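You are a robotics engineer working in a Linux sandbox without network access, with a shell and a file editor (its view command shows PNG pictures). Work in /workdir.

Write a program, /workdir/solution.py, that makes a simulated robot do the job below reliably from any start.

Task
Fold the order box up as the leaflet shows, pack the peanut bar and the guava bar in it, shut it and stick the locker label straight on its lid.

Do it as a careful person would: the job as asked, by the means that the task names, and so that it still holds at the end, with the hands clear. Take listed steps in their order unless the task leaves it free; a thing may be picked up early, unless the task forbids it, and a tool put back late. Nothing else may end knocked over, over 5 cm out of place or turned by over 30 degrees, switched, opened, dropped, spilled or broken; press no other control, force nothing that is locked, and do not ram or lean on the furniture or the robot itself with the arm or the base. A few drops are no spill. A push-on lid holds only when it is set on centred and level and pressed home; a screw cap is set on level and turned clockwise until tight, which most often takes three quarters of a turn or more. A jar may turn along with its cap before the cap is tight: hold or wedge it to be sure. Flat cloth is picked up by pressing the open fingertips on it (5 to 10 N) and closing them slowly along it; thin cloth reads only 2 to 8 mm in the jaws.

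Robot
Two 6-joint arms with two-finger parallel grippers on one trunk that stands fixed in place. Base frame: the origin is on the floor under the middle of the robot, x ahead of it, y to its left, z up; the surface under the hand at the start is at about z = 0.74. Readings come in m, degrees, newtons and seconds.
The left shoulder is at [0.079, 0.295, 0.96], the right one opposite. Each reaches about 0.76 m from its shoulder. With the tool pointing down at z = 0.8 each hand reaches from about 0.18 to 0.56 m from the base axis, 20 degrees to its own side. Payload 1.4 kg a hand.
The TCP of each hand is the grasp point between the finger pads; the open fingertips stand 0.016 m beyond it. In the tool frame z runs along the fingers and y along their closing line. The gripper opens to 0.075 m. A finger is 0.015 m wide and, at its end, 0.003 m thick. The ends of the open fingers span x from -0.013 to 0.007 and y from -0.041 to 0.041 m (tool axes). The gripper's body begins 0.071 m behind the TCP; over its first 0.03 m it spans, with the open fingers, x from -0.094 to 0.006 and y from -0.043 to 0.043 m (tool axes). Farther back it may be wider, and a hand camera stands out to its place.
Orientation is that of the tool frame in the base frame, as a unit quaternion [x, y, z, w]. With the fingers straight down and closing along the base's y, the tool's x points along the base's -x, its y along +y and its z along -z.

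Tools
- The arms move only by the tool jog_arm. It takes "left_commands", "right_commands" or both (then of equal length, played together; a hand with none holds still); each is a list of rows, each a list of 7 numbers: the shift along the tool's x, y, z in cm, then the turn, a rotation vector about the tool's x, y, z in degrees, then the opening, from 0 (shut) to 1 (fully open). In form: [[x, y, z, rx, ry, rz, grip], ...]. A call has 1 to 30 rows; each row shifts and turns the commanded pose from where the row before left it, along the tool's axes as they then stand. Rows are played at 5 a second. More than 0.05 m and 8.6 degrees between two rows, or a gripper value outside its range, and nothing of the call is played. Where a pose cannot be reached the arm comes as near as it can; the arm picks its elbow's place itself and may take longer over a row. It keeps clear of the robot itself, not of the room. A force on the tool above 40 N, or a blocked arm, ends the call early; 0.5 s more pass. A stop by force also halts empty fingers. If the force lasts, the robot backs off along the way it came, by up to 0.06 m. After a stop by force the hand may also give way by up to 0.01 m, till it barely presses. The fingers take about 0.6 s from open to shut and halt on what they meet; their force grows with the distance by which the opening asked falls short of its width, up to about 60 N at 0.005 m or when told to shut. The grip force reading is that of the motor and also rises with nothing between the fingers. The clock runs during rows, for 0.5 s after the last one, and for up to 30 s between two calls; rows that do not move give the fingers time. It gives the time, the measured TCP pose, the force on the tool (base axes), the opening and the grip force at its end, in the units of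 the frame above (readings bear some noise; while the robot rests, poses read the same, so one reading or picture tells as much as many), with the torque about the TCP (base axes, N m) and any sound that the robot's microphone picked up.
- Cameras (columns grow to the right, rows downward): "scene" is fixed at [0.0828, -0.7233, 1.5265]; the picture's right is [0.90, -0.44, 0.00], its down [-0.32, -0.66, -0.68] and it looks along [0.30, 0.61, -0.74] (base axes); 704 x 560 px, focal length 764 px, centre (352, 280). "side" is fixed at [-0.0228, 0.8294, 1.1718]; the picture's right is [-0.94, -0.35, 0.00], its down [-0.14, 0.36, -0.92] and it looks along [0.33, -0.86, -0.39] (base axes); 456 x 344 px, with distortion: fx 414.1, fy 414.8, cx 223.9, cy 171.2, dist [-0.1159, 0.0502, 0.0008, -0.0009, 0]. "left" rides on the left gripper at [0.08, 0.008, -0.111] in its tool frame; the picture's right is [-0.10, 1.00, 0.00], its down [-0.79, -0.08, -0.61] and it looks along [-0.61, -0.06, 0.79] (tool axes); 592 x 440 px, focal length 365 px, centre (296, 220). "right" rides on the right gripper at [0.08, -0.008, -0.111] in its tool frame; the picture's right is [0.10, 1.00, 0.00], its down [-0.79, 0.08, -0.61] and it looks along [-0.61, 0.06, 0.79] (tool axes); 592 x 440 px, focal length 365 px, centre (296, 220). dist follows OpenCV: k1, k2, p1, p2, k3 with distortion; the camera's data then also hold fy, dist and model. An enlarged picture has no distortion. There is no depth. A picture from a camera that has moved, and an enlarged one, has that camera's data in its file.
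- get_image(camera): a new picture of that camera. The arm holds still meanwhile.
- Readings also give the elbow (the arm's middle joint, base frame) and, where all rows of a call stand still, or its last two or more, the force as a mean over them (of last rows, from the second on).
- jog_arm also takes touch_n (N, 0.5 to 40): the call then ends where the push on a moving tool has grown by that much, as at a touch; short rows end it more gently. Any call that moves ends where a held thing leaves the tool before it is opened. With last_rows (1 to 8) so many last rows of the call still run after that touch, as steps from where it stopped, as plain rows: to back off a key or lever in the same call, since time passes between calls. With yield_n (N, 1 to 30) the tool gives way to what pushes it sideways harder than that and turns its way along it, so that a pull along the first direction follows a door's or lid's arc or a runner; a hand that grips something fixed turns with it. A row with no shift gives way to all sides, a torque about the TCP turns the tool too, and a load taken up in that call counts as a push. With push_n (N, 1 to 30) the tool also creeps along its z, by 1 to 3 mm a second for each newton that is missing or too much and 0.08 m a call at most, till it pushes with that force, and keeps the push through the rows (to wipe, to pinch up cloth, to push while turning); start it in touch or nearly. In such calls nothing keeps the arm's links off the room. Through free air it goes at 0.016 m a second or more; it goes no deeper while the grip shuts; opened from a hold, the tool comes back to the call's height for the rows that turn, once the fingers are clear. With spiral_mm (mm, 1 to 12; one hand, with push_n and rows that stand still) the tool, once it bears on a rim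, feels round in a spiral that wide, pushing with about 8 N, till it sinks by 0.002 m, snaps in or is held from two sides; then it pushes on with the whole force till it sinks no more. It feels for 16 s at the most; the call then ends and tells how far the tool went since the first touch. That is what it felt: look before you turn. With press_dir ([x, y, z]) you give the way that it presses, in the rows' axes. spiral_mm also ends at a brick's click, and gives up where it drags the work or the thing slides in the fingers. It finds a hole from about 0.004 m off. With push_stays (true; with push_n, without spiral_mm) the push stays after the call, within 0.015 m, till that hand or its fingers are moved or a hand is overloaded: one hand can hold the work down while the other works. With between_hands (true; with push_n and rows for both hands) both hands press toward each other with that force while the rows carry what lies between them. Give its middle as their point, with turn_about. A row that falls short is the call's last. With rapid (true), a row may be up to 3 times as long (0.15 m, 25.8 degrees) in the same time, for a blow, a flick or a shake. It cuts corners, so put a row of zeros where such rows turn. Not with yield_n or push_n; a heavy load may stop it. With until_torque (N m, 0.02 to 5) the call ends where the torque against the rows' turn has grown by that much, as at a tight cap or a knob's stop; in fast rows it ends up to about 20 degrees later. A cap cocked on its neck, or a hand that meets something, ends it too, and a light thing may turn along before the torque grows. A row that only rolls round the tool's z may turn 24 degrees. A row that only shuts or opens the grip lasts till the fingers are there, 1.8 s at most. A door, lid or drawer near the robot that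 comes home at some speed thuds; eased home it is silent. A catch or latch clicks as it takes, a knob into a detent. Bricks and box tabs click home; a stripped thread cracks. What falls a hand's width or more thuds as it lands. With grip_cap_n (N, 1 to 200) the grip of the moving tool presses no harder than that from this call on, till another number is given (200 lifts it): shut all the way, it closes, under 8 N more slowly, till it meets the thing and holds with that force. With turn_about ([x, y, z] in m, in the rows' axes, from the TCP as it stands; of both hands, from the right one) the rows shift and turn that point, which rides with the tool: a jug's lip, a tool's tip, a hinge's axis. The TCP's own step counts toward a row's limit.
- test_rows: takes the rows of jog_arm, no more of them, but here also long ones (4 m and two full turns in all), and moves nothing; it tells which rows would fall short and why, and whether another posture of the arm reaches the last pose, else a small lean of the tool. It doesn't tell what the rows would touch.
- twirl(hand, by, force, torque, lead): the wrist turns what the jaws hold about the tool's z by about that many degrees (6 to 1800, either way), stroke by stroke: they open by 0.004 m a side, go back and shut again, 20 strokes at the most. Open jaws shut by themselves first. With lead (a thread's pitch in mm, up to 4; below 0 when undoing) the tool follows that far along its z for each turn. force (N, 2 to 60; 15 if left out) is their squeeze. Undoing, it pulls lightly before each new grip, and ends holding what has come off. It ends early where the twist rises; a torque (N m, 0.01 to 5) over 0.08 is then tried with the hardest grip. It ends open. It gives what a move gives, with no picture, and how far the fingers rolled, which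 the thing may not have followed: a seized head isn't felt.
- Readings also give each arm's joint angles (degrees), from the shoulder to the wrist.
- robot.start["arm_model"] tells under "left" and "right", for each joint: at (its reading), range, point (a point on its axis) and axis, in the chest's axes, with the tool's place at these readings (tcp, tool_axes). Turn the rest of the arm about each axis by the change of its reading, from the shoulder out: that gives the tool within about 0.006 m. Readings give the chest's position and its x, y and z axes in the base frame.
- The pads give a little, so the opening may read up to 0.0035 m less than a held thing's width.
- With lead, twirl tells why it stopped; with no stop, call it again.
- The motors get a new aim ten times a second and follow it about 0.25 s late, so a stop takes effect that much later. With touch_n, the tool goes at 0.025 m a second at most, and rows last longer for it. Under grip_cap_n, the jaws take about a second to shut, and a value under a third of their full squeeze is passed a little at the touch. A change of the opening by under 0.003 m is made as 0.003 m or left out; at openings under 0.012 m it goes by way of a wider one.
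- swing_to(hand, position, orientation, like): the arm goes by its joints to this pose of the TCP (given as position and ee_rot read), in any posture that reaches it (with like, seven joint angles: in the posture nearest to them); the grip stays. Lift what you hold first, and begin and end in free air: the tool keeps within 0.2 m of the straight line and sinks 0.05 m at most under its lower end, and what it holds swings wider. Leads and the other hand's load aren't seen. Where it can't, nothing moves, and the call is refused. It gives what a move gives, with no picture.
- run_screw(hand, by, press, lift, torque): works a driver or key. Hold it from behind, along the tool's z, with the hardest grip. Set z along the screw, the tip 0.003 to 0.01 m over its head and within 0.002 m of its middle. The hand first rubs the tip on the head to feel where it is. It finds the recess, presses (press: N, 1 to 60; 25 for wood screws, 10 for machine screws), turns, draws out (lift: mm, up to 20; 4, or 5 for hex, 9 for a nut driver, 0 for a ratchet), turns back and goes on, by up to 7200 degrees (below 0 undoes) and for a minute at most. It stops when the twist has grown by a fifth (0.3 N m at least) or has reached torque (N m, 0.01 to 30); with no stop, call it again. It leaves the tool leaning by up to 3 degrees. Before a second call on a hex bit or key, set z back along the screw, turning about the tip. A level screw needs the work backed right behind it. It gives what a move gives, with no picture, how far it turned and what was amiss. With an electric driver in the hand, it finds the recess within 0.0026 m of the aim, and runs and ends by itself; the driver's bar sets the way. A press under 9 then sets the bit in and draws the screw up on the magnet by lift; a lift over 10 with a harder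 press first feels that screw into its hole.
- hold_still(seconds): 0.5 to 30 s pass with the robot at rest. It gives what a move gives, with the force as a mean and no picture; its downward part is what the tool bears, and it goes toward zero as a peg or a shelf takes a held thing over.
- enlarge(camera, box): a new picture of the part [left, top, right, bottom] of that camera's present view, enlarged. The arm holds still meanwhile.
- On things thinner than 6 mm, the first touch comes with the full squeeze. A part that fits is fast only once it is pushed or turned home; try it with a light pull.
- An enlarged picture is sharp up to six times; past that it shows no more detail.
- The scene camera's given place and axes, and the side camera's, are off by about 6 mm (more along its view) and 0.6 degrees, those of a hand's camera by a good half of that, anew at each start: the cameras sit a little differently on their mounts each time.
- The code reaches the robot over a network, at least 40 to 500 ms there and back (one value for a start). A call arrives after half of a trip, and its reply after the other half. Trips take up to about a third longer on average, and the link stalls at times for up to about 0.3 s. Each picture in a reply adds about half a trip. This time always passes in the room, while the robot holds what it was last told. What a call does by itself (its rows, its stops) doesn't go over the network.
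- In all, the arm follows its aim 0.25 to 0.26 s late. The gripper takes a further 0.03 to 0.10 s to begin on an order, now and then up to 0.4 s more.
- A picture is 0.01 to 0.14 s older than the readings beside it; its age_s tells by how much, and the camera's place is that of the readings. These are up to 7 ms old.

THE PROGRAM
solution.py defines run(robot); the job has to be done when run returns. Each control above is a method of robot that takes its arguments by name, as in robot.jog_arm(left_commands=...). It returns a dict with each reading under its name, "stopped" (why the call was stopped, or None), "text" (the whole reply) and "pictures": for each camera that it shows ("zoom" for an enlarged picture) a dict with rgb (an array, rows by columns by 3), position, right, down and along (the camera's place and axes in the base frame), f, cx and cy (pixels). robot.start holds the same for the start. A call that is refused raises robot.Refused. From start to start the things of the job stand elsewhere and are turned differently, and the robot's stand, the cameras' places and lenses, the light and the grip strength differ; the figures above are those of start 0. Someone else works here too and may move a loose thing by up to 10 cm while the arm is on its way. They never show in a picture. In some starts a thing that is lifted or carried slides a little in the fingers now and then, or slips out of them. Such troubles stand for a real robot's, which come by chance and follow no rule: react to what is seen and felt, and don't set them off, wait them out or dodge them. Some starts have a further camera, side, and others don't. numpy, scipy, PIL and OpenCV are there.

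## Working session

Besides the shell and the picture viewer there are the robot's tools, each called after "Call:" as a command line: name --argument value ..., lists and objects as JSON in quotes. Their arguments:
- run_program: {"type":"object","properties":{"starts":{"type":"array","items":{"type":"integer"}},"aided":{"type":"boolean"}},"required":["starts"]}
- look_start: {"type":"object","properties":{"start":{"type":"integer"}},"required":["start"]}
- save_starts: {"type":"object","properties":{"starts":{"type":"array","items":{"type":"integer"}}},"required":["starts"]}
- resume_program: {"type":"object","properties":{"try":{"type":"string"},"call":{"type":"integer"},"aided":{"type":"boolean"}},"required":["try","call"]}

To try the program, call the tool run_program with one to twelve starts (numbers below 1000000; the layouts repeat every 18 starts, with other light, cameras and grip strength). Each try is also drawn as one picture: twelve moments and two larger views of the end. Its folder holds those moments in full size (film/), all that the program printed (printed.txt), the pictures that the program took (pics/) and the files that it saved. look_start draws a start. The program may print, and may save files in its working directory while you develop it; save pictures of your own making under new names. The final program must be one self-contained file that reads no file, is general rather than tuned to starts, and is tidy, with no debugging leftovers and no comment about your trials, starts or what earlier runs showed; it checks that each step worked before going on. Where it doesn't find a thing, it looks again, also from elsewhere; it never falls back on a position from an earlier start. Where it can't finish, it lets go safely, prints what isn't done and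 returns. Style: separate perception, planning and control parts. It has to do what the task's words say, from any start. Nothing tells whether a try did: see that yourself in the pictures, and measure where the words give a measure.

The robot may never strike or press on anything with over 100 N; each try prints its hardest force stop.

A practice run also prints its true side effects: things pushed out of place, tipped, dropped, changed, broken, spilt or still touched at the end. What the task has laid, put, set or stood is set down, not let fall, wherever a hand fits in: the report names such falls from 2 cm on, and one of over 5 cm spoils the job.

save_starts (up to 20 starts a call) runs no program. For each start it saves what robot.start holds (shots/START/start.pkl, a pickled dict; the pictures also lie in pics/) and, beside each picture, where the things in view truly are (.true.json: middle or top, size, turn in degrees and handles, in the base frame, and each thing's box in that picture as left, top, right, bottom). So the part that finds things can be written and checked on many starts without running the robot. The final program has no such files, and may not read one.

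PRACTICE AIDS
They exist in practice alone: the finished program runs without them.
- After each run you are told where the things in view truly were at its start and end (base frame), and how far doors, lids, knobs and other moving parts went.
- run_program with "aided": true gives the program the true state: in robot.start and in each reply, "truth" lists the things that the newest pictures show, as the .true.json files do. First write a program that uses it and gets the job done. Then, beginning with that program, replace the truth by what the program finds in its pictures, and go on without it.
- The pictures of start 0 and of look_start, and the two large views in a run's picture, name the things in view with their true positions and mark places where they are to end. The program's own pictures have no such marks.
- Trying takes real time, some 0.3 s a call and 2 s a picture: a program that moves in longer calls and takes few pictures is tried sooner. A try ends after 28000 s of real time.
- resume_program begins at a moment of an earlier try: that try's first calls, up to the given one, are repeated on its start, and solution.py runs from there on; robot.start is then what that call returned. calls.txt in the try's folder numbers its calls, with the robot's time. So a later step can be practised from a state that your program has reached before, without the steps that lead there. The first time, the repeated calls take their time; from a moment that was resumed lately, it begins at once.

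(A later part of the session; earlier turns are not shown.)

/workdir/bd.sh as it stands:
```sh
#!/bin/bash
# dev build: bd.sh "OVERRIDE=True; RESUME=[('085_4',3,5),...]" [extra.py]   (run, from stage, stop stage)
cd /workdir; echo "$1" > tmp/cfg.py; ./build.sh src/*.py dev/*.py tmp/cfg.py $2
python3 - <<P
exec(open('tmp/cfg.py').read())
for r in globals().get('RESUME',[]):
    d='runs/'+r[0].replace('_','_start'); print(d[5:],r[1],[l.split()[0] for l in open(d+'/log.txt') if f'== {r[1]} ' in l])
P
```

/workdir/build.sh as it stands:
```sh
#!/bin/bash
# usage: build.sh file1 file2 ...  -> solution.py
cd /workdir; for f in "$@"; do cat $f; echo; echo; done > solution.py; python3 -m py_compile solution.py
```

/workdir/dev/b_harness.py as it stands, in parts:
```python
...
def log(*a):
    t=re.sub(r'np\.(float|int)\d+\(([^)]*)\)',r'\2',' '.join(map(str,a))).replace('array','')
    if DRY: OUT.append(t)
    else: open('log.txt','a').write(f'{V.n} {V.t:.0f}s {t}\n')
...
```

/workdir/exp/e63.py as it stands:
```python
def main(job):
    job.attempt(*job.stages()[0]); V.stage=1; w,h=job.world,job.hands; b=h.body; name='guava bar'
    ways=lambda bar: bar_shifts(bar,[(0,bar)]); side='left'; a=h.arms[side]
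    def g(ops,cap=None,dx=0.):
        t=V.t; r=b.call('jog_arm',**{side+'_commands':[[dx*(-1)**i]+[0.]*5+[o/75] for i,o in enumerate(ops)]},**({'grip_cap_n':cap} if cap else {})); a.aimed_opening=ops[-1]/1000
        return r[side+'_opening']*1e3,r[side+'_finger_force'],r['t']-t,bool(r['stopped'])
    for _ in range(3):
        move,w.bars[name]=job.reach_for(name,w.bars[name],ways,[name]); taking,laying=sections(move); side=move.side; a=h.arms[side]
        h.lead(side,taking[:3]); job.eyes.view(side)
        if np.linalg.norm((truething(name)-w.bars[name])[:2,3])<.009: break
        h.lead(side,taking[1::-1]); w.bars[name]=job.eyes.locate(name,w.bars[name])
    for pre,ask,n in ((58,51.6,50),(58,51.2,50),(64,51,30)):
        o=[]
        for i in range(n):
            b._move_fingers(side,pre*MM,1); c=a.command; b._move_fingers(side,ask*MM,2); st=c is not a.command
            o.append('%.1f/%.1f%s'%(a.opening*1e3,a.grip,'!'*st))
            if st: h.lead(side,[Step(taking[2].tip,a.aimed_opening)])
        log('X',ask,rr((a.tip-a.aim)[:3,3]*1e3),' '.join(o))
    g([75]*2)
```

Call:
run_program --starts '[118,106,94,103]' --aided true

```text
start 118: the program ran to its end; ended at 411 s after 325 calls; force stops 0; side effects: ob guava broken; picture: runs/110_start118/film.png
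truly, at the start (base frame, m): order box middle [0.33, 0.119, 0.741], turned -85.0 degrees; peanut bar middle [0.372, 0.364, 0.748], turned -136.0 degrees; order box inside top [0.334, 0.12, 0.743], turned -85.0 degrees; guava bar middle [0.349, 0.477, 0.748], turned -62.0 degrees; locker label middle [0.383, -0.28, 0.815], turned -60.0 degrees; order box left wall top middle [0.316, 0.274, 0.742], turned to 0.0 degrees (shut 90.0, open 0.0); order box right front ear middle [0.255, -0.002, 0.742], turned to 0.0 degrees (shut 90.0, open 0.0); order box left inner wall middle [0.314, 0.305, 0.742], turned to 0.0 degrees (shut 90.0, open 0.0); order box left outer wall middle [0.319, 0.241, 0.742], turned to -0.0 degrees (shut 90.0, open 0.0); order box left front ear middle [0.236, 0.227, 0.742], turned to -0.0 degrees (shut 90.0, open 0.0); order box right outer wall middle [0.34, -0.003, 0.742], turned to 0.0 degrees (shut 90.0, open 0.0); order box front wall middle [0.245, 0.112, 0.742], turned to 0.0 degrees (shut 90.0, open 0.0); order box right wall top middle [0.343, -0.035, 0.742], turned to 0.0 degrees (shut 90.0, open 0.0); order box left back ear middle [0.404, 0.241, 0.742], turned to 0.0 degrees (shut 90.0, open 0.0); order box right inner wall middle [0.345, -0.067, 0.742], turned to 0.0 degrees (shut 90.0, open 0.0); order box right back ear middle [0.423, 0.012, 0.741], turned to 0.0 degrees (shut 90.0, open 0.0)
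truly, at the end (base frame, m): order box middle [0.33, 0.119, 0.741], turned -85.0 degrees; peanut bar middle [0.372, 0.364, 0.748], turned -136.0 degrees; order box inside top [0.334, 0.12, 0.743], turned -85.0 degrees; guava bar middle [0.349, 0.477, 0.748], turned -63.0 degrees; locker label middle [0.383, -0.28, 0.815], turned -60.0 degrees; order box left inner wall middle [0.314, 0.305, 0.742], turned to 0.0 degrees (shut 90.0, open 0.0); label feeder middle [0.435, -0.249, 0.777], turned -60.0 degrees; order box left wall top middle [0.316, 0.274, 0.742], turned to 0.0 degrees (shut 90.0, open 0.0); order box left outer wall middle [0.319, 0.241, 0.742], turned to -0.0 degrees (shut 90.0, open 0.0); order box left back ear middle [0.404, 0.241, 0.742], turned to 0.0 degrees (shut 90.0, open 0.0); order box left front ear middle [0.236, 0.227, 0.742], turned to -0.0 degrees (shut 90.0, open 0.0); order box right inner wall middle [0.345, -0.067, 0.742], turned to 0.0 degrees (shut 90.0, open 0.0); order box left lid wing middle [0.491, 0.237, 0.742], turned to 0.0 degrees (shut 90.0, open 0.0); order box right wall top middle [0.343, -0.035, 0.742], turned to 0.0 degrees (shut 90.0, open 0.0); order box right outer wall middle [0.34, -0.003, 0.742], turned to 0.0 degrees (shut 90.0, open 0.0); order box right back ear middle [0.423, 0.012, 0.741], turned to 0.0 degrees (shut 90.0, open 0.0)
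truly, parts that move: order box left wall top turns from 90 (shut) to 0 (open) degrees: 0 at the start, 0 to 0 on the way, 0 at the end; order box right front ear turns from 90 (shut) to 0 (open) degrees: 0 at the start, 0 to 0 on the way, 0 at the end; order box left inner wall turns from 90 (shut) to 0 (open) degrees: 0 at the start, 0 to 0 on the way, 0 at the end; order box left outer wall turns from 90 (shut) to 0 (open) degrees: -0 at the start, -0 to -0 on the way, -0 at the end; order box left front ear turns from 90 (shut) to 0 (open) degrees: -0 at the start, -0 to -0 on the way, -0 at the end; order box right outer wall turns from 90 (shut) to 0 (open) degrees: 0 at the start, 0 to 0 on the way, 0 at the end; order box front wall turns from 90 (shut) to 0 (open) degrees: 0 at the start, 0 to 0 on the way, 0 at the end; order box right wall top turns from 90 (shut) to 0 (open) degrees: 0 at the start, 0 to 0 on the way, 0 at the end

start 106: the program ran to its end; ended at 380 s after 331 calls; force stops 0; side effects: ob guava broken; picture: runs/110_start106/film.png
truly, at the start (base frame, m): order box middle [0.251, 0.02, 0.741], turned -64.0 degrees; peanut bar middle [0.29, 0.287, 0.748], turned -146.0 degrees; order box inside top [0.254, 0.021, 0.743], turned -64.0 degrees; guava bar middle [0.431, 0.333, 0.748], turned -130.0 degrees; locker label middle [0.474, -0.346, 0.815], turned -51.0 degrees; order box right wall top middle [0.319, -0.119, 0.741], turned to 0.0 degrees (shut 90.0, open 0.0); order box right outer wall middle [0.305, -0.09, 0.741], turned to -0.0 degrees (shut 90.0, open 0.0); order box right inner wall middle [0.333, -0.148, 0.741], turned to 0.0 degrees (shut 90.0, open 0.0); order box right back ear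 middle [0.377, -0.046, 0.741], turned to 0.0 degrees (shut 90.0, open 0.0); order box right front ear middle [0.226, -0.121, 0.741], turned to -0.0 degrees (shut 90.0, open 0.0); order box left back ear middle [0.275, 0.16, 0.741], turned to 0.0 degrees (shut 90.0, open 0.0); order box left lid wing middle [0.357, 0.188, 0.741], turned to 0.0 degrees (shut 90.0, open 0.0); order box left outer wall middle [0.196, 0.129, 0.741], turned to -0.0 degrees (shut 90.0, open 0.0); order box back wall middle [0.327, 0.058, 0.741], turned to -0.0 degrees (shut 90.0, open 0.0); order box front wall middle [0.174, -0.018, 0.741], turned to 0.0 degrees (shut 90.0, open 0.0); order box left wall top middle [0.182, 0.158, 0.741], turned to 0.0 degrees (shut 90.0, open 0.0)
truly, at the end (base frame, m): order box middle [0.251, 0.02, 0.741], turned -64.0 degrees; peanut bar middle [0.29, 0.287, 0.748], turned -146.0 degrees; order box inside top [0.254, 0.021, 0.743], turned -64.0 degrees; guava bar middle [0.422, 0.33, 0.748], turned -130.0 degrees; locker label middle [0.474, -0.346, 0.815], turned -51.0 degrees; order box left lid wing middle [0.357, 0.188, 0.741], turned to 0.0 degrees (shut 90.0, open 0.0); order box tuck flap middle [0.474, 0.131, 0.741], turned to -0.0 degrees (shut 90.0, open 0.0); order box left back ear middle [0.275, 0.16, 0.741], turned to 0.0 degrees (shut 90.0, open 0.0); order box right front ear middle [0.226, -0.121, 0.741], turned to -0.0 degrees (shut 90.0, open 0.0); order box lid middle [0.402, 0.095, 0.741], turned to -0.0 degrees (shut 90.0, open 0.0); order box right inner wall middle [0.333, -0.148, 0.741], turned to 0.0 degrees (shut 90.0, open 0.0); order box right wall top middle [0.319, -0.119, 0.741], turned to 0.0 degrees (shut 90.0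, open 0.0); order box right outer wall middle [0.305, -0.09, 0.741], turned to -0.0 degrees (shut 90.0, open 0.0); order box back wall middle [0.327, 0.058, 0.741], turned to -0.0 degrees (shut 90.0, open 0.0); order box left inner wall middle [0.168, 0.187, 0.741], turned to 0.0 degrees (shut 90.0, open 0.0); order box left wall top middle [0.182, 0.158, 0.741], turned to 0.0 degrees (shut 90.0, open 0.0)
truly, parts that move: order box right wall top turns from 90 (shut) to 0 (open) degrees: 0 at the start, 0 to 0 on the way, 0 at the end; order box right outer wall turns from 90 (shut) to 0 (open) degrees: -0 at the start, -0 to -0 on the way, -0 at the end; order box right inner wall turns from 90 (shut) to 0 (open) degrees: 0 at the start, 0 to 0 on the way, 0 at the end; order box right back ear turns from 90 (shut) to 0 (open) degrees: 0 at the start, 0 to 0 on the way, 0 at the end; order box right front ear turns from 90 (shut) to 0 (open) degrees: -0 at the start, -0 to -0 on the way, -0 at the end; order box left back ear turns from 90 (shut) to 0 (open) degrees: 0 at the start, 0 to 0 on the way, 0 at the end; order box left lid wing turns from 90 (shut) to 0 (open) degrees: 0 at the start, 0 to 0 on the way, 0 at the end; order box left outer wall turns from 90 (shut) to 0 (open) degrees: -0 at the start, -0 to -0 on the way, -0 at the end

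start 94: the program ran to its end; ended at 479 s after 333 calls; force stops 0; side effects: ob guava broken; picture: runs/110_start94/film.png
truly, at the start (base frame, m): order box middle [0.365, 0.065, 0.741], turned -96.0 degrees; peanut bar middle [0.58, 0.353, 0.748], turned 123.0 degrees; order box inside top [0.369, 0.064, 0.743], turned -96.0 degrees; guava bar middle [0.319, 0.309, 0.748], turned 105.0 degrees; locker label middle [0.524, -0.265, 0.815], turned -123.0 degrees; order box right front ear middle [0.269, -0.04, 0.741], turned to -0.0 degrees (shut 90.0, open 0.0); order box right outer wall middle [0.352, -0.057, 0.741], turned to -0.0 degrees (shut 90.0, open 0.0); order box right wall top middle [0.348, -0.089, 0.741], turned to 0.0 degrees (shut 90.0, open 0.0); order box front wall middle [0.281, 0.074, 0.741], turned to 0.0 degrees (shut 90.0, open 0.0); order box right inner wall middle [0.345, -0.121, 0.741], turned to 0.0 degrees (shut 90.0, open 0.0); order box left front ear middle [0.294, 0.188, 0.741], turned to -0.0 degrees (shut 90.0, open 0.0); order box right back ear middle [0.437, -0.059, 0.741], turned to 0.0 degrees (shut 90.0, open 0.0); order box left outer wall middle [0.379, 0.186, 0.741], turned to -0.0 degrees (shut 90.0, open 0.0); order box left wall top middle [0.382, 0.219, 0.741], turned to 0.0 degrees (shut 90.0, open 0.0); order box back wall middle [0.45, 0.055, 0.741], turned to -0.0 degrees (shut 90.0, open 0.0); order box left inner wall middle [0.386, 0.25, 0.741], turned to 0.0 degrees (shut 90.0, open 0.0)
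truly, at the end (base frame, m): order box middle [0.365, 0.065, 0.741], turned -96.0 degrees; peanut bar middle [0.58, 0.353, 0.748], turned 123.0 degrees; order box inside top [0.369, 0.064, 0.743], turned -96.0 degrees; guava bar middle [0.319, 0.309, 0.748], turned 105.0 degrees; locker label middle [0.524, -0.265, 0.815], turned -123.0 degrees; order box left inner wall middle [0.386, 0.25, 0.741], turned to 0.0 degrees (shut 90.0, open 0.0); order box left wall top middle [0.382, 0.219, 0.741], turned to 0.0 degrees (shut 90.0, open 0.0); order box left front ear middle [0.294, 0.188, 0.741], turned to -0.0 degrees (shut 90.0, open 0.0); order box left outer wall middle [0.379, 0.186, 0.741], turned to -0.0 degrees (shut 90.0, open 0.0); order box left back ear middle [0.461, 0.17, 0.741], turned to 0.0 degrees (shut 90.0, open 0.0); order box front wall middle [0.281, 0.074, 0.741], turned to 0.0 degrees (shut 90.0, open 0.0); order box right inner wall middle [0.345, -0.121, 0.741], turned to 0.0 degrees (shut 90.0, open 0.0); order box right wall top middle [0.348, -0.089, 0.741], turned to 0.0 degrees (shut 90.0, open 0.0); order box right outer wall middle [0.352, -0.057, 0.741], turned to -0.0 degrees (shut 90.0, open 0.0); order box left lid wing middle [0.546, 0.149, 0.741], turned to 0.0 degrees (shut 90.0, open 0.0); order box back wall middle [0.45, 0.055, 0.741], turned to -0.0 degrees (shut 90.0, open 0.0)
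truly, parts that move: order box right front ear turns from 90 (shut) to 0 (open) degrees: -0 at the start, -0 to -0 on the way, -0 at the end; order box right outer wall turns from 90 (shut) to 0 (open) degrees: -0 at the start, -0 to -0 on the way, -0 at the end; order box right wall top turns from 90 (shut) to 0 (open) degrees: 0 at the start, 0 to 0 on the way, 0 at the end; order box front wall turns from 90 (shut) to 0 (open) degrees: 0 at the start, 0 to 0 on the way, 0 at the end; order box right inner wall turns from 90 (shut) to 0 (open) degrees: 0 at the start, 0 to 0 on the way, 0 at the end; order box left front ear turns from 90 (shut) to 0 (open) degrees: -0 at the start, -0 to -0 on the way, -0 at the end; order box right back ear turns from 90 (shut) to 0 (open) degrees: 0 at the start, 0 to 0 on the way, 0 at the end; order box left outer wall turns from 90 (shut) to 0 (open) degrees: -0 at the start, -0 to -0 on the way, -0 at the end

start 103: the program ran to its end; ended at 442 s after 327 calls; force stops 0; side effects: ob guava broken; picture: runs/110_start103/film.png
truly, at the start (base frame, m): order box middle [0.394, -0.121, 0.741], turned -113.0 degrees; peanut bar middle [0.315, 0.206, 0.748], turned -56.0 degrees; order box inside top [0.398, -0.123, 0.743], turned -113.0 degrees; guava bar middle [0.545, 0.093, 0.748], turned -110.0 degrees; locker label middle [0.522, -0.417, 0.815], turned -103.0 degrees; order box right outer wall middle [0.346, -0.234, 0.741], turned to -0.0 degrees (shut 90.0, open 0.0); order box right wall top middle [0.334, -0.264, 0.741], turned to 0.0 degrees (shut 90.0, open 0.0); order box right front ear middle [0.272, -0.194, 0.741], turned to -0.0 degrees (shut 90.0, open 0.0); order box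 right inner wall middle [0.321, -0.293, 0.741], turned to 0.0 degrees (shut 90.0, open 0.0); order box left front ear middle [0.361, 0.017, 0.741], turned to -0.0 degrees (shut 90.0, open 0.0); order box right back ear middle [0.427, -0.26, 0.741], turned to 0.0 degrees (shut 90.0, open 0.0); order box front wall middle [0.316, -0.088, 0.741], turned to 0.0 degrees (shut 90.0, open 0.0); order box back wall middle [0.473, -0.155, 0.741], turned to -0.0 degrees (shut 90.0, open 0.0); order box left outer wall middle [0.442, -0.009, 0.741], turned to -0.0 degrees (shut 90.0, open 0.0); order box left wall top middle [0.454, 0.021, 0.741], turned to 0.0 degrees (shut 90.0, open 0.0); order box right lid wing middle [0.511, -0.283, 0.741], turned to 0.0 degrees (shut 90.0, open 0.0)
truly, at the end (base frame, m): order box middle [0.394, -0.121, 0.741], turned -113.0 degrees; peanut bar middle [0.315, 0.206, 0.748], turned -56.0 degrees; order box inside top [0.398, -0.123, 0.743], turned -113.0 degrees; guava bar middle [0.546, 0.096, 0.748], turned -110.0 degrees; locker label middle [0.522, -0.417, 0.815], turned -103.0 degrees; order box left inner wall middle [0.467, 0.051, 0.741], turned to 0.0 degrees (shut 90.0, open 0.0); order box left wall top middle [0.454, 0.021, 0.741], turned to 0.0 degrees (shut 90.0, open 0.0); order box left outer wall middle [0.442, -0.009, 0.741], turned to -0.0 degrees (shut 90.0, open 0.0); order box left back ear middle [0.516, -0.048, 0.741], turned to 0.0 degrees (shut 90.0, open 0.0); order box left lid wing middle [0.591, -0.093, 0.741], turned to 0.0 degrees (shut 90.0, open 0.0); order box left front ear middle [0.361, 0.017, 0.741], turned to -0.0 degrees (shut 90.0, open 0.0); order box right outer wall middle [0.346, -0.234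, 0.741], turned to -0.0 degrees (shut 90.0, open 0.0); order box right back ear middle [0.427, -0.26, 0.741], turned to 0.0 degrees (shut 90.0, open 0.0); order box right wall top middle [0.334, -0.264, 0.741], turned to 0.0 degrees (shut 90.0, open 0.0); order box right inner wall middle [0.321, -0.293, 0.741], turned to 0.0 degrees (shut 90.0, open 0.0); order box right front ear middle [0.272, -0.194, 0.741], turned to -0.0 degrees (shut 90.0, open 0.0)
truly, parts that move: order box right outer wall turns from 90 (shut) to 0 (open) degrees: -0 at the start, -0 to -0 on the way, -0 at the end; order box right wall top turns from 90 (shut) to 0 (open) degrees: 0 at the start, 0 to 0 on the way, 0 at the end; order box right front ear turns from 90 (shut) to 0 (open) degrees: -0 at the start, -0 to -0 on the way, -0 at the end; order box right inner wall turns from 90 (shut) to 0 (open) degrees: 0 at the start, 0 to 0 on the way, 0 at the end; order box left front ear turns from 90 (shut) to 0 (open) degrees: -0 at the start, -0 to -0 on the way, -0 at the end; order box right back ear turns from 90 (shut) to 0 (open) degrees: 0 at the start, 0 to 0 on the way, 0 at the end; order box front wall turns from 90 (shut) to 0 (open) degrees: 0 at the start, 0 to 0 on the way, 0 at the end; order box back wall turns from 90 (shut) to 0 (open) degrees: -0 at the start, -0 to -0 on the way, -0 at the end
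```

```bash
cd /workdir && cat > tmp/gs.py <<'E'
import sys,glob,numpy as np
for d in sorted(glob.glob(f'/workdir/runs/{sys.argv[1]}_start*')):
    for l in open(d+'/log.txt'):
        if ' X ' in l:
            t=l.split(' X ')[1].split(); v=np.array([[float(y) for y in x.strip('!').split('/')] for x in t[2:]])
            print(d[-3:],*t[:2],'o %.1f %.1f %.1f'%(v[:,0].min(),np.median(v[:,0]),v[:,0].max()),''.join('%x'%min(15,round(2*f)) for f in v[:,1]),'stops',l.count('!'))
E
python3 tmp/gs.py 110
```

```text
103 51.6 4,2,-0 o 51.3 52.1 52.1 10000001112110100000000000000222221100000000000042 stops 0
103 51.2 4,1,-0 o 51.3 51.3 51.3 00000000000000000000000000000000000000000000000000 stops 0
103 51 4,2,-0 o 51.3 51.3 51.3 000000000000000000000000000000 stops 0
106 51.6 -3,-1,-2 o 51.0 51.8 52.1 00210111112222200000000010010000000010000001000000 stops 0
106 51.2 -3,-1,-3 o 50.7 51.2 51.5 00010000000001010000000010000100010000000000001000 stops 0
106 51 -6,-3,-2 o 50.4 51.0 51.5 010100000000000001000000001000 stops 0
118 51.6 0,1,-2 o 51.3 51.9 52.2 02011210000010000000000000000000000000000000000000 stops 0
118 51.2 -0,1,-2 o 51.3 51.6 51.6 30000000000000000000000000000000000000000000000000 stops 0
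118 51 -0,1,-2 o 50.8 50.8 50.8 000000000000000000000000000000 stops 0
t94 51.6 -0,1,-1 o 51.2 51.2 51.2 00000000000000000000000000000000000000000000000000 stops 0
t94 51.2 -0,1,-1 o 51.2 51.2 51.2 00000000000000000000000000000000000000000000000000 stops 0
t94 51 -0,1,-1 o 51.2 51.2 51.2 000000000000000000000000000000 stops 0
```

```bash
cd /workdir; sed -i 's/((58,51.6,50),(58,51.2,50),(64,51,30))/((58,49.8,50),(58,49.3,50),(58,48.8,30),(58,48.2,10))/' exp/e63.py && ./bd.sh "TRIES=3" exp/e63.py
```

```text
(no output)
```

Call:
run_program --starts '[118,106,94,103]' --aided true

```text
start 118: the program ran to its end; ended at 528 s after 427 calls; force stops 0; side effects: none; picture: runs/111_start118/film.png
truly, at the start (base frame, m): order box middle [0.33, 0.119, 0.741], turned -85.0 degrees; peanut bar middle [0.372, 0.364, 0.748], turned -136.0 degrees; order box inside top [0.334, 0.12, 0.743], turned -85.0 degrees; guava bar middle [0.349, 0.477, 0.748], turned -62.0 degrees; locker label middle [0.383, -0.28, 0.815], turned -60.0 degrees; order box left wall top middle [0.316, 0.274, 0.742], turned to 0.0 degrees (shut 90.0, open 0.0); order box right front ear middle [0.255, -0.002, 0.742], turned to 0.0 degrees (shut 90.0, open 0.0); order box left inner wall middle [0.314, 0.305, 0.742], turned to 0.0 degrees (shut 90.0, open 0.0); order box left outer wall middle [0.319, 0.241, 0.742], turned to -0.0 degrees (shut 90.0, open 0.0); order box left front ear middle [0.236, 0.227, 0.742], turned to -0.0 degrees (shut 90.0, open 0.0); order box right outer wall middle [0.34, -0.003, 0.742], turned to 0.0 degrees (shut 90.0, open 0.0); order box front wall middle [0.245, 0.112, 0.742], turned to 0.0 degrees (shut 90.0, open 0.0); order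 box right wall top middle [0.343, -0.035, 0.742], turned to 0.0 degrees (shut 90.0, open 0.0); order box left back ear middle [0.404, 0.241, 0.742], turned to 0.0 degrees (shut 90.0, open 0.0); order box right inner wall middle [0.345, -0.067, 0.742], turned to 0.0 degrees (shut 90.0, open 0.0); order box right back ear middle [0.423, 0.012, 0.741], turned to 0.0 degrees (shut 90.0, open 0.0)
truly, at the end (base frame, m): order box middle [0.33, 0.119, 0.741], turned -85.0 degrees; peanut bar middle [0.372, 0.364, 0.748], turned -136.0 degrees; order box inside top [0.334, 0.12, 0.743], turned -85.0 degrees; guava bar middle [0.343, 0.486, 0.748], turned -62.0 degrees; locker label middle [0.383, -0.28, 0.815], turned -60.0 degrees; label feeder middle [0.435, -0.249, 0.777], turned -60.0 degrees; order box left inner wall middle [0.314, 0.305, 0.742], turned to 0.0 degrees (shut 90.0, open 0.0); order box left wall top middle [0.316, 0.274, 0.742], turned to 0.0 degrees (shut 90.0, open 0.0); order box left outer wall middle [0.319, 0.241, 0.742], turned to -0.0 degrees (shut 90.0, open 0.0); order box left back ear middle [0.404, 0.241, 0.742], turned to 0.0 degrees (shut 90.0, open 0.0); order box right inner wall middle [0.345, -0.067, 0.742], turned to 0.0 degrees (shut 90.0, open 0.0); order box left front ear middle [0.236, 0.227, 0.742], turned to -0.0 degrees (shut 90.0, open 0.0); order box right wall top middle [0.343, -0.035, 0.742], turned to 0.0 degrees (shut 90.0, open 0.0); order box left lid wing middle [0.491, 0.237, 0.742], turned to 0.0 degrees (shut 90.0, open 0.0); order box right outer wall middle [0.34, -0.003, 0.742], turned to 0.0 degrees (shut 90.0, open 0.0); order box right back ear middle [0.423, 0.012, 0.741], turned to 0.0 degrees (shut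 90.0, open 0.0)
truly, parts that move: order box left wall top turns from 90 (shut) to 0 (open) degrees: 0 at the start, 0 to 0 on the way, 0 at the end; order box right front ear turns from 90 (shut) to 0 (open) degrees: 0 at the start, 0 to 0 on the way, 0 at the end; order box left inner wall turns from 90 (shut) to 0 (open) degrees: 0 at the start, 0 to 0 on the way, 0 at the end; order box left outer wall turns from 90 (shut) to 0 (open) degrees: -0 at the start, -0 to -0 on the way, -0 at the end; order box left front ear turns from 90 (shut) to 0 (open) degrees: -0 at the start, -0 to -0 on the way, -0 at the end; order box right outer wall turns from 90 (shut) to 0 (open) degrees: 0 at the start, 0 to 0 on the way, 0 at the end; order box front wall turns from 90 (shut) to 0 (open) degrees: 0 at the start, 0 to 0 on the way, 0 at the end; order box right wall top turns from 90 (shut) to 0 (open) degrees: 0 at the start, 0 to 0 on the way, 0 at the end

start 106: the program ran to its end; ended at 446 s after 417 calls; force stops 0; side effects: ob guava broken; picture: runs/111_start106/film.png
truly, at the start (base frame, m): order box middle [0.251, 0.02, 0.741], turned -64.0 degrees; peanut bar middle [0.29, 0.287, 0.748], turned -146.0 degrees; order box inside top [0.254, 0.021, 0.743], turned -64.0 degrees; guava bar middle [0.431, 0.333, 0.748], turned -130.0 degrees; locker label middle [0.474, -0.346, 0.815], turned -51.0 degrees; order box right wall top middle [0.319, -0.119, 0.741], turned to 0.0 degrees (shut 90.0, open 0.0); order box right outer wall middle [0.305, -0.09, 0.741], turned to -0.0 degrees (shut 90.0, open 0.0); order box right inner wall middle [0.333, -0.148, 0.741], turned to 0.0 degrees (shut 90.0, open 0.0); order box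 right back ear middle [0.377, -0.046, 0.741], turned to 0.0 degrees (shut 90.0, open 0.0); order box right front ear middle [0.226, -0.121, 0.741], turned to -0.0 degrees (shut 90.0, open 0.0); order box left back ear middle [0.275, 0.16, 0.741], turned to 0.0 degrees (shut 90.0, open 0.0); order box left lid wing middle [0.357, 0.188, 0.741], turned to 0.0 degrees (shut 90.0, open 0.0); order box left outer wall middle [0.196, 0.129, 0.741], turned to -0.0 degrees (shut 90.0, open 0.0); order box back wall middle [0.327, 0.058, 0.741], turned to -0.0 degrees (shut 90.0, open 0.0); order box front wall middle [0.174, -0.018, 0.741], turned to 0.0 degrees (shut 90.0, open 0.0); order box left wall top middle [0.182, 0.158, 0.741], turned to 0.0 degrees (shut 90.0, open 0.0)
truly, at the end (base frame, m): order box middle [0.251, 0.02, 0.741], turned -64.0 degrees; peanut bar middle [0.29, 0.287, 0.748], turned -146.0 degrees; order box inside top [0.254, 0.021, 0.743], turned -64.0 degrees; guava bar middle [0.434, 0.326, 0.748], turned -131.0 degrees; locker label middle [0.474, -0.346, 0.815], turned -51.0 degrees; order box left lid wing middle [0.357, 0.188, 0.741], turned to 0.0 degrees (shut 90.0, open 0.0); order box tuck flap middle [0.474, 0.131, 0.741], turned to -0.0 degrees (shut 90.0, open 0.0); order box right front ear middle [0.226, -0.121, 0.741], turned to -0.0 degrees (shut 90.0, open 0.0); order box left back ear middle [0.275, 0.16, 0.741], turned to 0.0 degrees (shut 90.0, open 0.0); order box right inner wall middle [0.333, -0.148, 0.741], turned to 0.0 degrees (shut 90.0, open 0.0); order box right wall top middle [0.319, -0.119, 0.741], turned to 0.0 degrees (shut 90.0, open 0.0); order box lid middle [0.402, 0.095, 0.741], turned to -0.0 degrees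 (shut 90.0, open 0.0); order box right outer wall middle [0.305, -0.09, 0.741], turned to -0.0 degrees (shut 90.0, open 0.0); order box front wall middle [0.174, -0.018, 0.741], turned to 0.0 degrees (shut 90.0, open 0.0); order box back wall middle [0.327, 0.058, 0.741], turned to -0.0 degrees (shut 90.0, open 0.0); order box right back ear middle [0.377, -0.046, 0.741], turned to 0.0 degrees (shut 90.0, open 0.0)
truly, parts that move: order box right wall top turns from 90 (shut) to 0 (open) degrees: 0 at the start, 0 to 0 on the way, 0 at the end; order box right outer wall turns from 90 (shut) to 0 (open) degrees: -0 at the start, -0 to -0 on the way, -0 at the end; order box right inner wall turns from 90 (shut) to 0 (open) degrees: 0 at the start, 0 to 0 on the way, 0 at the end; order box right back ear turns from 90 (shut) to 0 (open) degrees: 0 at the start, 0 to 0 on the way, 0 at the end; order box right front ear turns from 90 (shut) to 0 (open) degrees: -0 at the start, -0 to -0 on the way, -0 at the end; order box left back ear turns from 90 (shut) to 0 (open) degrees: 0 at the start, 0 to 0 on the way, 0 at the end; order box left lid wing turns from 90 (shut) to 0 (open) degrees: 0 at the start, 0 to 0 on the way, 0 at the end; order box left outer wall turns from 90 (shut) to 0 (open) degrees: -0 at the start, -0 to -0 on the way, -0 at the end

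start 94: the program ran to its end; ended at 582 s after 409 calls; force stops 0; side effects: ob guava broken; picture: runs/111_start94/film.png
truly, at the start (base frame, m): order box middle [0.365, 0.065, 0.741], turned -96.0 degrees; peanut bar middle [0.58, 0.353, 0.748], turned 123.0 degrees; order box inside top [0.369, 0.064, 0.743], turned -96.0 degrees; guava bar middle [0.319, 0.309, 0.748], turned 105.0 degrees; locker label middle [0.524, -0.265, 0.815], turned -123.0 degrees; order box right front ear middle [0.269, -0.04, 0.741], turned to -0.0 degrees (shut 90.0, open 0.0); order box right outer wall middle [0.352, -0.057, 0.741], turned to -0.0 degrees (shut 90.0, open 0.0); order box right wall top middle [0.348, -0.089, 0.741], turned to 0.0 degrees (shut 90.0, open 0.0); order box front wall middle [0.281, 0.074, 0.741], turned to 0.0 degrees (shut 90.0, open 0.0); order box right inner wall middle [0.345, -0.121, 0.741], turned to 0.0 degrees (shut 90.0, open 0.0); order box left front ear middle [0.294, 0.188, 0.741], turned to -0.0 degrees (shut 90.0, open 0.0); order box right back ear middle [0.437, -0.059, 0.741], turned to 0.0 degrees (shut 90.0, open 0.0); order box left outer wall middle [0.379, 0.186, 0.741], turned to -0.0 degrees (shut 90.0, open 0.0); order box left wall top middle [0.382, 0.219, 0.741], turned to 0.0 degrees (shut 90.0, open 0.0); order box back wall middle [0.45, 0.055, 0.741], turned to -0.0 degrees (shut 90.0, open 0.0); order box left inner wall middle [0.386, 0.25, 0.741], turned to 0.0 degrees (shut 90.0, open 0.0)
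truly, at the end (base frame, m): order box middle [0.365, 0.065, 0.741], turned -96.0 degrees; peanut bar middle [0.58, 0.353, 0.748], turned 123.0 degrees; order box inside top [0.369, 0.064, 0.743], turned -96.0 degrees; guava bar middle [0.321, 0.317, 0.748], turned 105.0 degrees; locker label middle [0.524, -0.265, 0.815], turned -123.0 degrees; order box left inner wall middle [0.386, 0.25, 0.741], turned to 0.0 degrees (shut 90.0, open 0.0); order box left wall top middle [0.382, 0.219, 0.741], turned to 0.0 degrees (shut 90.0, open 0.0); order box left front ear middle [0.294, 0.188, 0.741], turned to -0.0 degrees (shut 90.0, open 0.0); order box left outer wall middle [0.379, 0.186, 0.741], turned to -0.0 degrees (shut 90.0, open 0.0); order box left back ear middle [0.461, 0.17, 0.741], turned to 0.0 degrees (shut 90.0, open 0.0); order box right inner wall middle [0.345, -0.121, 0.741], turned to 0.0 degrees (shut 90.0, open 0.0); order box front wall middle [0.281, 0.074, 0.741], turned to 0.0 degrees (shut 90.0, open 0.0); order box right wall top middle [0.348, -0.089, 0.741], turned to 0.0 degrees (shut 90.0, open 0.0); order box right outer wall middle [0.352, -0.057, 0.741], turned to -0.0 degrees (shut 90.0, open 0.0); order box left lid wing middle [0.546, 0.149, 0.741], turned to 0.0 degrees (shut 90.0, open 0.0); order box right front ear middle [0.269, -0.04, 0.741], turned to -0.0 degrees (shut 90.0, open 0.0)
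truly, parts that move: order box right front ear turns from 90 (shut) to 0 (open) degrees: -0 at the start, -0 to -0 on the way, -0 at the end; order box right outer wall turns from 90 (shut) to 0 (open) degrees: -0 at the start, -0 to -0 on the way, -0 at the end; order box right wall top turns from 90 (shut) to 0 (open) degrees: 0 at the start, 0 to 0 on the way, 0 at the end; order box front wall turns from 90 (shut) to 0 (open) degrees: 0 at the start, 0 to 0 on the way, 0 at the end; order box right inner wall turns from 90 (shut) to 0 (open) degrees: 0 at the start, 0 to 0 on the way, 0 at the end; order box left front ear turns from 90 (shut) to 0 (open) degrees: -0 at the start, -0 to -0 on the way, -0 at the end; order box right back ear turns from 90 (shut) to 0 (open) degrees: 0 at the start, 0 to 0 on the way, 0 at the end; order box left outer wall turns from 90 (shut) to 0 (open) degrees: -0 at the start, -0 to -0 on the way, -0 at the end

start 103: the program ran to its end; ended at 512 s after 403 calls; force stops 0; side effects: ob guava broken; picture: runs/111_start103/film.png
truly, at the start (base frame, m): order box middle [0.394, -0.121, 0.741], turned -113.0 degrees; peanut bar middle [0.315, 0.206, 0.748], turned -56.0 degrees; order box inside top [0.398, -0.123, 0.743], turned -113.0 degrees; guava bar middle [0.545, 0.093, 0.748], turned -110.0 degrees; locker label middle [0.522, -0.417, 0.815], turned -103.0 degrees; order box right outer wall middle [0.346, -0.234, 0.741], turned to -0.0 degrees (shut 90.0, open 0.0); order box right wall top middle [0.334, -0.264, 0.741], turned to 0.0 degrees (shut 90.0, open 0.0); order box right front ear middle [0.272, -0.194, 0.741], turned to -0.0 degrees (shut 90.0, open 0.0); order box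 right inner wall middle [0.321, -0.293, 0.741], turned to 0.0 degrees (shut 90.0, open 0.0); order box left front ear middle [0.361, 0.017, 0.741], turned to -0.0 degrees (shut 90.0, open 0.0); order box right back ear middle [0.427, -0.26, 0.741], turned to 0.0 degrees (shut 90.0, open 0.0); order box front wall middle [0.316, -0.088, 0.741], turned to 0.0 degrees (shut 90.0, open 0.0); order box back wall middle [0.473, -0.155, 0.741], turned to -0.0 degrees (shut 90.0, open 0.0); order box left outer wall middle [0.442, -0.009, 0.741], turned to -0.0 degrees (shut 90.0, open 0.0); order box left wall top middle [0.454, 0.021, 0.741], turned to 0.0 degrees (shut 90.0, open 0.0); order box right lid wing middle [0.511, -0.283, 0.741], turned to 0.0 degrees (shut 90.0, open 0.0)
truly, at the end (base frame, m): order box middle [0.394, -0.121, 0.741], turned -113.0 degrees; peanut bar middle [0.315, 0.206, 0.748], turned -56.0 degrees; order box inside top [0.398, -0.123, 0.743], turned -113.0 degrees; guava bar middle [0.549, 0.096, 0.748], turned -110.0 degrees; locker label middle [0.522, -0.417, 0.815], turned -103.0 degrees; order box left inner wall middle [0.467, 0.051, 0.741], turned to 0.0 degrees (shut 90.0, open 0.0); order box left wall top middle [0.454, 0.021, 0.741], turned to 0.0 degrees (shut 90.0, open 0.0); order box left outer wall middle [0.442, -0.009, 0.741], turned to -0.0 degrees (shut 90.0, open 0.0); order box left back ear middle [0.516, -0.048, 0.741], turned to 0.0 degrees (shut 90.0, open 0.0); order box left lid wing middle [0.591, -0.093, 0.741], turned to 0.0 degrees (shut 90.0, open 0.0); order box left front ear middle [0.361, 0.017, 0.741], turned to -0.0 degrees (shut 90.0, open 0.0); order box right outer wall middle [0.346, -0.234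, 0.741], turned to -0.0 degrees (shut 90.0, open 0.0); order box right back ear middle [0.427, -0.26, 0.741], turned to 0.0 degrees (shut 90.0, open 0.0); order box right wall top middle [0.334, -0.264, 0.741], turned to 0.0 degrees (shut 90.0, open 0.0); order box right inner wall middle [0.321, -0.293, 0.741], turned to 0.0 degrees (shut 90.0, open 0.0); order box right front ear middle [0.272, -0.194, 0.741], turned to -0.0 degrees (shut 90.0, open 0.0)
truly, parts that move: order box right outer wall turns from 90 (shut) to 0 (open) degrees: -0 at the start, -0 to -0 on the way, -0 at the end; order box right wall top turns from 90 (shut) to 0 (open) degrees: 0 at the start, 0 to 0 on the way, 0 at the end; order box right front ear turns from 90 (shut) to 0 (open) degrees: -0 at the start, -0 to -0 on the way, -0 at the end; order box right inner wall turns from 90 (shut) to 0 (open) degrees: 0 at the start, 0 to 0 on the way, 0 at the end; order box left front ear turns from 90 (shut) to 0 (open) degrees: -0 at the start, -0 to -0 on the way, -0 at the end; order box right back ear turns from 90 (shut) to 0 (open) degrees: 0 at the start, 0 to 0 on the way, 0 at the end; order box front wall turns from 90 (shut) to 0 (open) degrees: 0 at the start, 0 to 0 on the way, 0 at the end; order box back wall turns from 90 (shut) to 0 (open) degrees: -0 at the start, -0 to -0 on the way, -0 at the end
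```

```bash
cd /workdir && python3 tmp/gs.py 111
```

```text
103 49.8 6,1,-0 o 48.9 49.4 50.2 dcbcddca7bd95a7a5a7da697dea6a6cccbd96a6ddbba7daa6a stops 32
103 49.3 7,1,0 o 48.9 49.7 50.0 c7ae8d8b88c88d8eac8c77d8d8d8e8d8ad9b78d9c79e8d7c87 stops 23
103 48.8 7,1,0 o 48.6 48.6 49.4 a99a00000000000000000000000000 stops 1
103 48.2 7,0,0 o 48.6 48.6 48.6 0000000000 stops 0
106 49.8 0,5,-2 o 48.7 49.3 50.4 ccb57c6756dd59497ba97b696a6bcad57bbb9bb84bbababddb stops 30
106 49.3 -0,-3,4 o 48.4 49.5 50.1 9ad9aaeb88a998afa68afc7d7d9afb79b699d9e8c8d98fd9d8 stops 24
106 48.8 -0,-4,6 o 48.7 49.3 49.6 aa9d89aae88a9f899ad889ac8989f9 stops 6
106 48.2 0,-4,6 o 48.2 48.2 48.4 f000000000 stops 1
118 49.8 -4,6,-1 o 48.1 49.3 50.5 fe57ffcc97e6be675dbce68e6cdf5ccdccffa7fa7efb97cfd5 stops 34
118 49.3 -3,7,-1 o 47.6 48.7 49.9 89f79e9f9c8ea7cf8c8eefff9ff6f76f68ef68ef8d69cddfcd stops 29
118 48.8 -4,9,-1 o 48.1 49.1 49.6 89fe9e9fea89d8b8af8e9e9fafae8e stops 15
118 48.2 -4,8,-1 o 47.3 48.7 49.0 f8ac89fbe9 stops 4
t94 49.8 -1,5,-2 o 48.0 50.0 50.4 fb6746fb5646365556464746475a7fd56fbcd6bd5afc47d5bb stops 26
t94 49.3 -1,6,-2 o 48.0 48.8 50.0 78efec9c8ddc6d8fdc8f779b88ed9fdb867d68cbcdb97a7b7e stops 29
t94 48.8 -1,6,-2 o 48.8 48.8 49.2 800000000000000000000000000000 stops 1
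t94 48.2 -1,6,-2 o 48.8 48.8 48.8 0000000000 stops 0
```

```bash
cd /workdir
python3 - <<'E'
import json,glob
S=set()
for f in glob.glob('/workdir/shots/*/*.true.json')+glob.glob('/workdir/shots/*/pics/*.true.json'):
    d=json.load(open(f)); d=d if isinstance(d,list) else d.get('things',d)
    for t in d:
        if 'bar' in t['name']: S.add((t['name'],tuple(t['size'])))
print(S)
E
grep -n "GENTLE_GRIP\|FULL_GRIP *[=,].*[0-9]\|^BAR" src/*.py; sed -n 1,175p src/f1_moves.py
```

```text
{('peanut bar', (0.052, 0.085, 0.017)), ('guava bar', (0.052, 0.085, 0.017))}
src/a_geom.py:134:FULL_GRIP, GENTLE_GRIP = 200.0, 4.0
src/c0_world.py:5:BARS = ("peanut bar", "guava bar")
src/c0_world.py:6:BAR = np.array([0.085, 0.052, 0.017])
src/f2_moves.py:1:BAR_BALLS = np.vstack([chain_of_balls((-34, y, 0, 10), (34, y, 0, 10), 4) for y in (-17, 17)])
src/f2_moves.py:10:                                 Step(grasp, WIDEST, pace=0.005), Step(grasp, BAR[1], squeeze=GENTLE_GRIP),
src/g0_body.py:190:            self.squeeze(side, GENTLE_GRIP, width + 0.005, 2)
src/g0_body.py:191:            self.squeeze(side, GENTLE_GRIP, width - less)
src/g0_body.py:192:            if arm.grip > GENTLE_GRIP / 2:
src/g1_hands.py:146:        if step.squeeze == GENTLE_GRIP:
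class Hinge:
    """A crease as it stands in the room. Angle 0 is in line with the parent panel."""

    def __init__(self, world, name, **moved):
        panel = PANELS[name]
        frame = world.frames(**moved).get(panel.parent, world.box)
        self.name, self.pivot = name, apply(frame, panel.pivot)
        self.axis, self.outward, self.up = (frame[:3, :3] @ d for d in (panel.axis, panel.outward, Z))
        self.moment = world.crease_strength * np.ptp(panel.outline @ panel.axis)

    def ray(self, angle):
        return cos(angle) * self.outward + sin(angle) * self.up

    def point(self, along, radius, angle, above=0.0):
        return self.pivot + (along * self.axis + radius * self.ray(angle) + above * self.ray(angle + 90)) * MM

    def resistance(self, angle, radius):
        """The force with which the crease is bent on, at this angle and radius."""
        return self.moment / (radius * MM) * self.ray(angle + 90)


def astride(hinge, angle, flip, slant=0.0):
    """A hand that points down a panel at this angle with a finger on either face, leaning by
    the slant along the crease. Flip tells which finger is on the upper face."""
    y, z = flip * hinge.ray(angle + 90), -cos(slant) * hinge.ray(angle) - sin(slant) * hinge.axis
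    return np.column_stack([np.cross(y, z), y, z])


def drawn_back(tip, by):
    return tip @ pose(p=(0.0, 0.0, -by))


@dataclass
class OuterFinger:
    """An open hand over a panel's free edge that works it with the pad of its outer finger.
    The tilt is the hand's lean away from the crease; lengths are in mm."""
    hinge: Hinge
    width: float
    along: float
    flip: int
    slant: float = 0.0
    upright: float = 0.0  # how much less it tilts on its way down, where there is little room

    def step(self, point, tilt, opening, **more):
        R = astride(self.hinge, 90 - tilt, self.flip, self.slant)
        return Step(shifted(standing(R, point), self.flip * R[:, 1] * opening * MM / 2), opening * MM, **more)

    def bite(self, angle, press=7.0):
        """The fingertip comes down beside the flat panel, bears against its cut edge and
        carries that up until the crease has given; it then lets the panel down again."""
        hinge = self.hinge

        def at(beyond, lifted=0.0, above=-2.0, **more):
            point = hinge.point(self.along, self.width + beyond, lifted, above)
            return self.step(point, 7 - self.upright * (beyond > 0), 55, **more)

        def carrying(lifted, effort, force=press):
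            push = effort * hinge.resistance(lifted, self.width) - force * hinge.ray(lifted)
            return at(-1, lifted, push=push, angles={hinge.name: lifted}, pace=0.007)

        return [at(8, above=30), at(8, above=8, exact=True), at(7, push=-2.5 * Z, pace=0.003),
                at(0, push=-1.5 * Z - 9 * hinge.outward), at(-1, push=-1.5 * Z - 9 * hinge.outward),
                at(-1, push=-1.5 * Z - press * hinge.outward),
                *(carrying(a, min(1.2, a / 12)) for a in span(3, angle, 11)),
                carrying(angle / 2, 0.3, press / 2), carrying(angle / 3, 0, 0), at(10, angle / 3, check=True)]

    def under(self, angle, tilt, overlap, opening, effort=1.0, press=0.0, clear=0.0, **more):
        """The finger behind the panel at this angle, reaching past its edge by the overlap."""
        hinge, radius = self.hinge, self.width
        if angle < 90 - tilt:
            point = hinge.point(self.along, radius, angle, -1.5) - overlap * MM * hinge.ray(90 - tilt)
        else:
            radius -= overlap
            point = hinge.point(self.along, radius, angle, -1.5)
        push = effort * hinge.resistance(angle, radius) - press * hinge.ray(angle)
        return self.step(point + clear * MM * hinge.outward, tilt, opening, push=push, angles={hinge.name: angle}, **more)


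def press_holds(world, spots, force=18.0, aside=0.0, above=0.04):
    """Ways to press the box down at any of the spots (box frame, mm), coming from so far aside and above.
    A spot that also has a direction is pressed with open fingers that stand apart that way."""
    moves, tipped = [], world.angles["bottom"]
    for spot in spots:
        level = {"bottom": 0.0, "back": world.angles["back"] + tipped} if tipped > 4 and spot[0] < 56 else {}
        if len(spot) == 3:
            opening, hands = 0.0, [hand(*way) for way in product(range(-150, 180, 30), leans(0, 20, 35, 48))]
        else:
            opening, hands = 0.06, [world.box[:3, :3] @ rot(Z, spot[3] + turn) @ hand(0, (lean, 0))
                                    for turn, lean in product((90, -90), range(-40, 41, 10))]
        for R in hands:
            tip = standing(R, apply(world.box, np.array(spot[:3]) * MM), opening)
            start = shifted(tip, np.sign(spot[1]) * aside * world.box[:3, 1] + above * Z)
            steps = [Step(start, opening), Step(shifted(tip, (0.004 + aside / 6) * Z), opening),
                     Step(tip, opening, pace=0.003), Step(tip, opening, -force * Z, level)]
            moves += [Move(side, steps, 1.3 * (1 - R[2, 2] ** 2), spot) for side in SIDES]
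    return moves


def pinch_hold(world, side, R, spot, force, panels, cost, note):
    """A hold on an upright wall, which is pinched at this spot (box frame, mm) and pushed down."""
    tip = pose(world.box[:3, :3] @ R, apply(world.box, np.array(spot) * MM))
    steps = [Step(shifted(tip, 0.052 * Z), 0.036), Step(tip, 0.036, exact=True), Step(tip, squeeze=force), Step(tip, push=-12 * Z)]
    return Move(side, steps, cost, note, panels)


def front_holds(world, side):
    return [pinch_hold(world, side, hand(-SIGN[side] * 90, (0, SIGN[side] * out)), (-56.5, SIGN[side] * 38, 33), 25.0,
                       ["front"], abs(out - 38) / 16, out) for out in (38, 30, 46)]


def side_holds(world, side):
    return [pinch_hold(world, side, hand(0, (-back, 0)), (along, SIGN[side] * 89.8, 30), 16.0,
                       side_panels(side), abs(back - 25) / 25, (along, back)) for along, back in product((-20, -5, 10), (15, 25, 35, 45))]


def carried(world, name, grip, states, pace=0.008):
    """The steps of a hand that pinches a panel while the creases go through these states."""
    held = inv(world.frames(**grip.angles)[name]) @ grip.tip
    return [Step(world.frames(**state)[name] @ held, 0.0, angles=state, pace=pace) for state in states]


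def first_folds(world, goal):
    """Ways to break both wall creases while the back wall is held down: the bottom is tipped up
    by the front wall's edge, then the front wall is pinched and bent as the bottom goes down.
    Without the hold, the hand then takes the box to the goal."""
    hinge, moves = Hinge(world, "bottom"), []
    for side, along, flip, upright in product(SIDES, (-70, -50, -30, 30, 50, 70), (1, -1), (0, 8)):
        finger = OuterFinger(hinge, 171.8, along, flip, upright=upright)
        if -0.015 < hinge.point(along, finger.width, 0)[0] - world.table_edge < 0.022:
            continue
        steps = finger.bite(34)
        steps += [finger.under(7, 10 - 1.3 * upright, 18, 55, 0, clear=10), finger.under(7, 10, 18, 55, 0, 3),
                  finger.under(20, 14, 18, 55, 0.5, 3), finger.under(35, 22, 20, 50, 1, 2),
                  finger.under(55, 35, 26, 30), finger.under(55, 35, 26, 3), finger.under(55, 35, 26, 0)]
        states = [{"bottom": tipped, "front": bent}
                  for tipped, bent in ((55, 0), (68, 0), (55, 15), (35, 45), (15, 75), (15, 85), (25, 65), (35, 50))]
        folds = carried(world, "front", steps[-2], states)
        folds[1].dwell = folds[5].dwell = 5.0
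        folds[-1].check = True
        held = inv(world.frames(**states[-1])["front"]) @ folds[-1].tip
        tipped, level = {"bottom": 15.0, "front": 50.0, "back": 15.0}, {"bottom": 0.0, "front": 62.0, "back": 30.0}
        steps += folds
        for share, state in ((0.1, tipped), (0.5, {**level, "bottom": 4.0}), (1.0, level)):
            box = blend(world.box, goal, share)
            steps.append(Step(panel_frames(state, box)["front"] @ held, angles=state, box=box))
        steps += [replace(steps[-1], opening=0.04), Step(drawn_back(steps[-1].tip, 0.04), 0.04, angles={**level, "front": 47.0}, box=goal)]
        moves.append(Move(side, steps, (along / 80) ** 2 + upright / 20, (along, flip, upright)))
    return moves


def finger_hull(opening=0.0):
    """Points along the edges of the two fingers, from the tip pose."""
    depth = np.arange(0, 66, 4.0)
    thick = np.interp(depth, [0, 25, 65], [3, 7, 24]) + opening / MM / 2
    return MM * np.vstack([np.column_stack([x + 0 * depth, s * thick, -depth])
                           for x in (6, -6 - 0.73 * depth) for s in (1, -1)])


FINGER_END = finger_hull()[finger_hull()[:, 2] == 0]


def against(frame, name, tip, away, face=-1):
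    """The tip pose, backed away just so far that shut fingers stay off the panel's lower (-1) or
    upper face; and the point of the blank at which they then touch it."""
    corners = cv2.convexHull(PANELS[name].outline[:, :2].astype(np.float32))[:, 0]
    edges = np.roll(corners, -1, axis=0) - corners
    inward = np.column_stack([-edges[:, 1], edges[:, 0]])
    shifts = np.outer(np.arange(0, 0.05, 0.001), away)
    hull = apply(inv(frame) @ tip, finger_hull()) + (shifts @ frame[:3, :3])[:, None]
    covered = (hull[..., :2] @ inward.T >= (corners * inward).sum(axis=1)).all(axis=-1)
    sunk = np.where(covered, CARD / 2 - face * hull[..., 2], -1.0)
    free = np.argmin(np.r_[sunk.max(axis=1)[:-1] > 0, False])
    last = max(free - 1, 0)
    return shifted(tip, shifts[free]), hull[last, sunk[last] > sunk[last].max() - 0.002].mean(axis=0)
```

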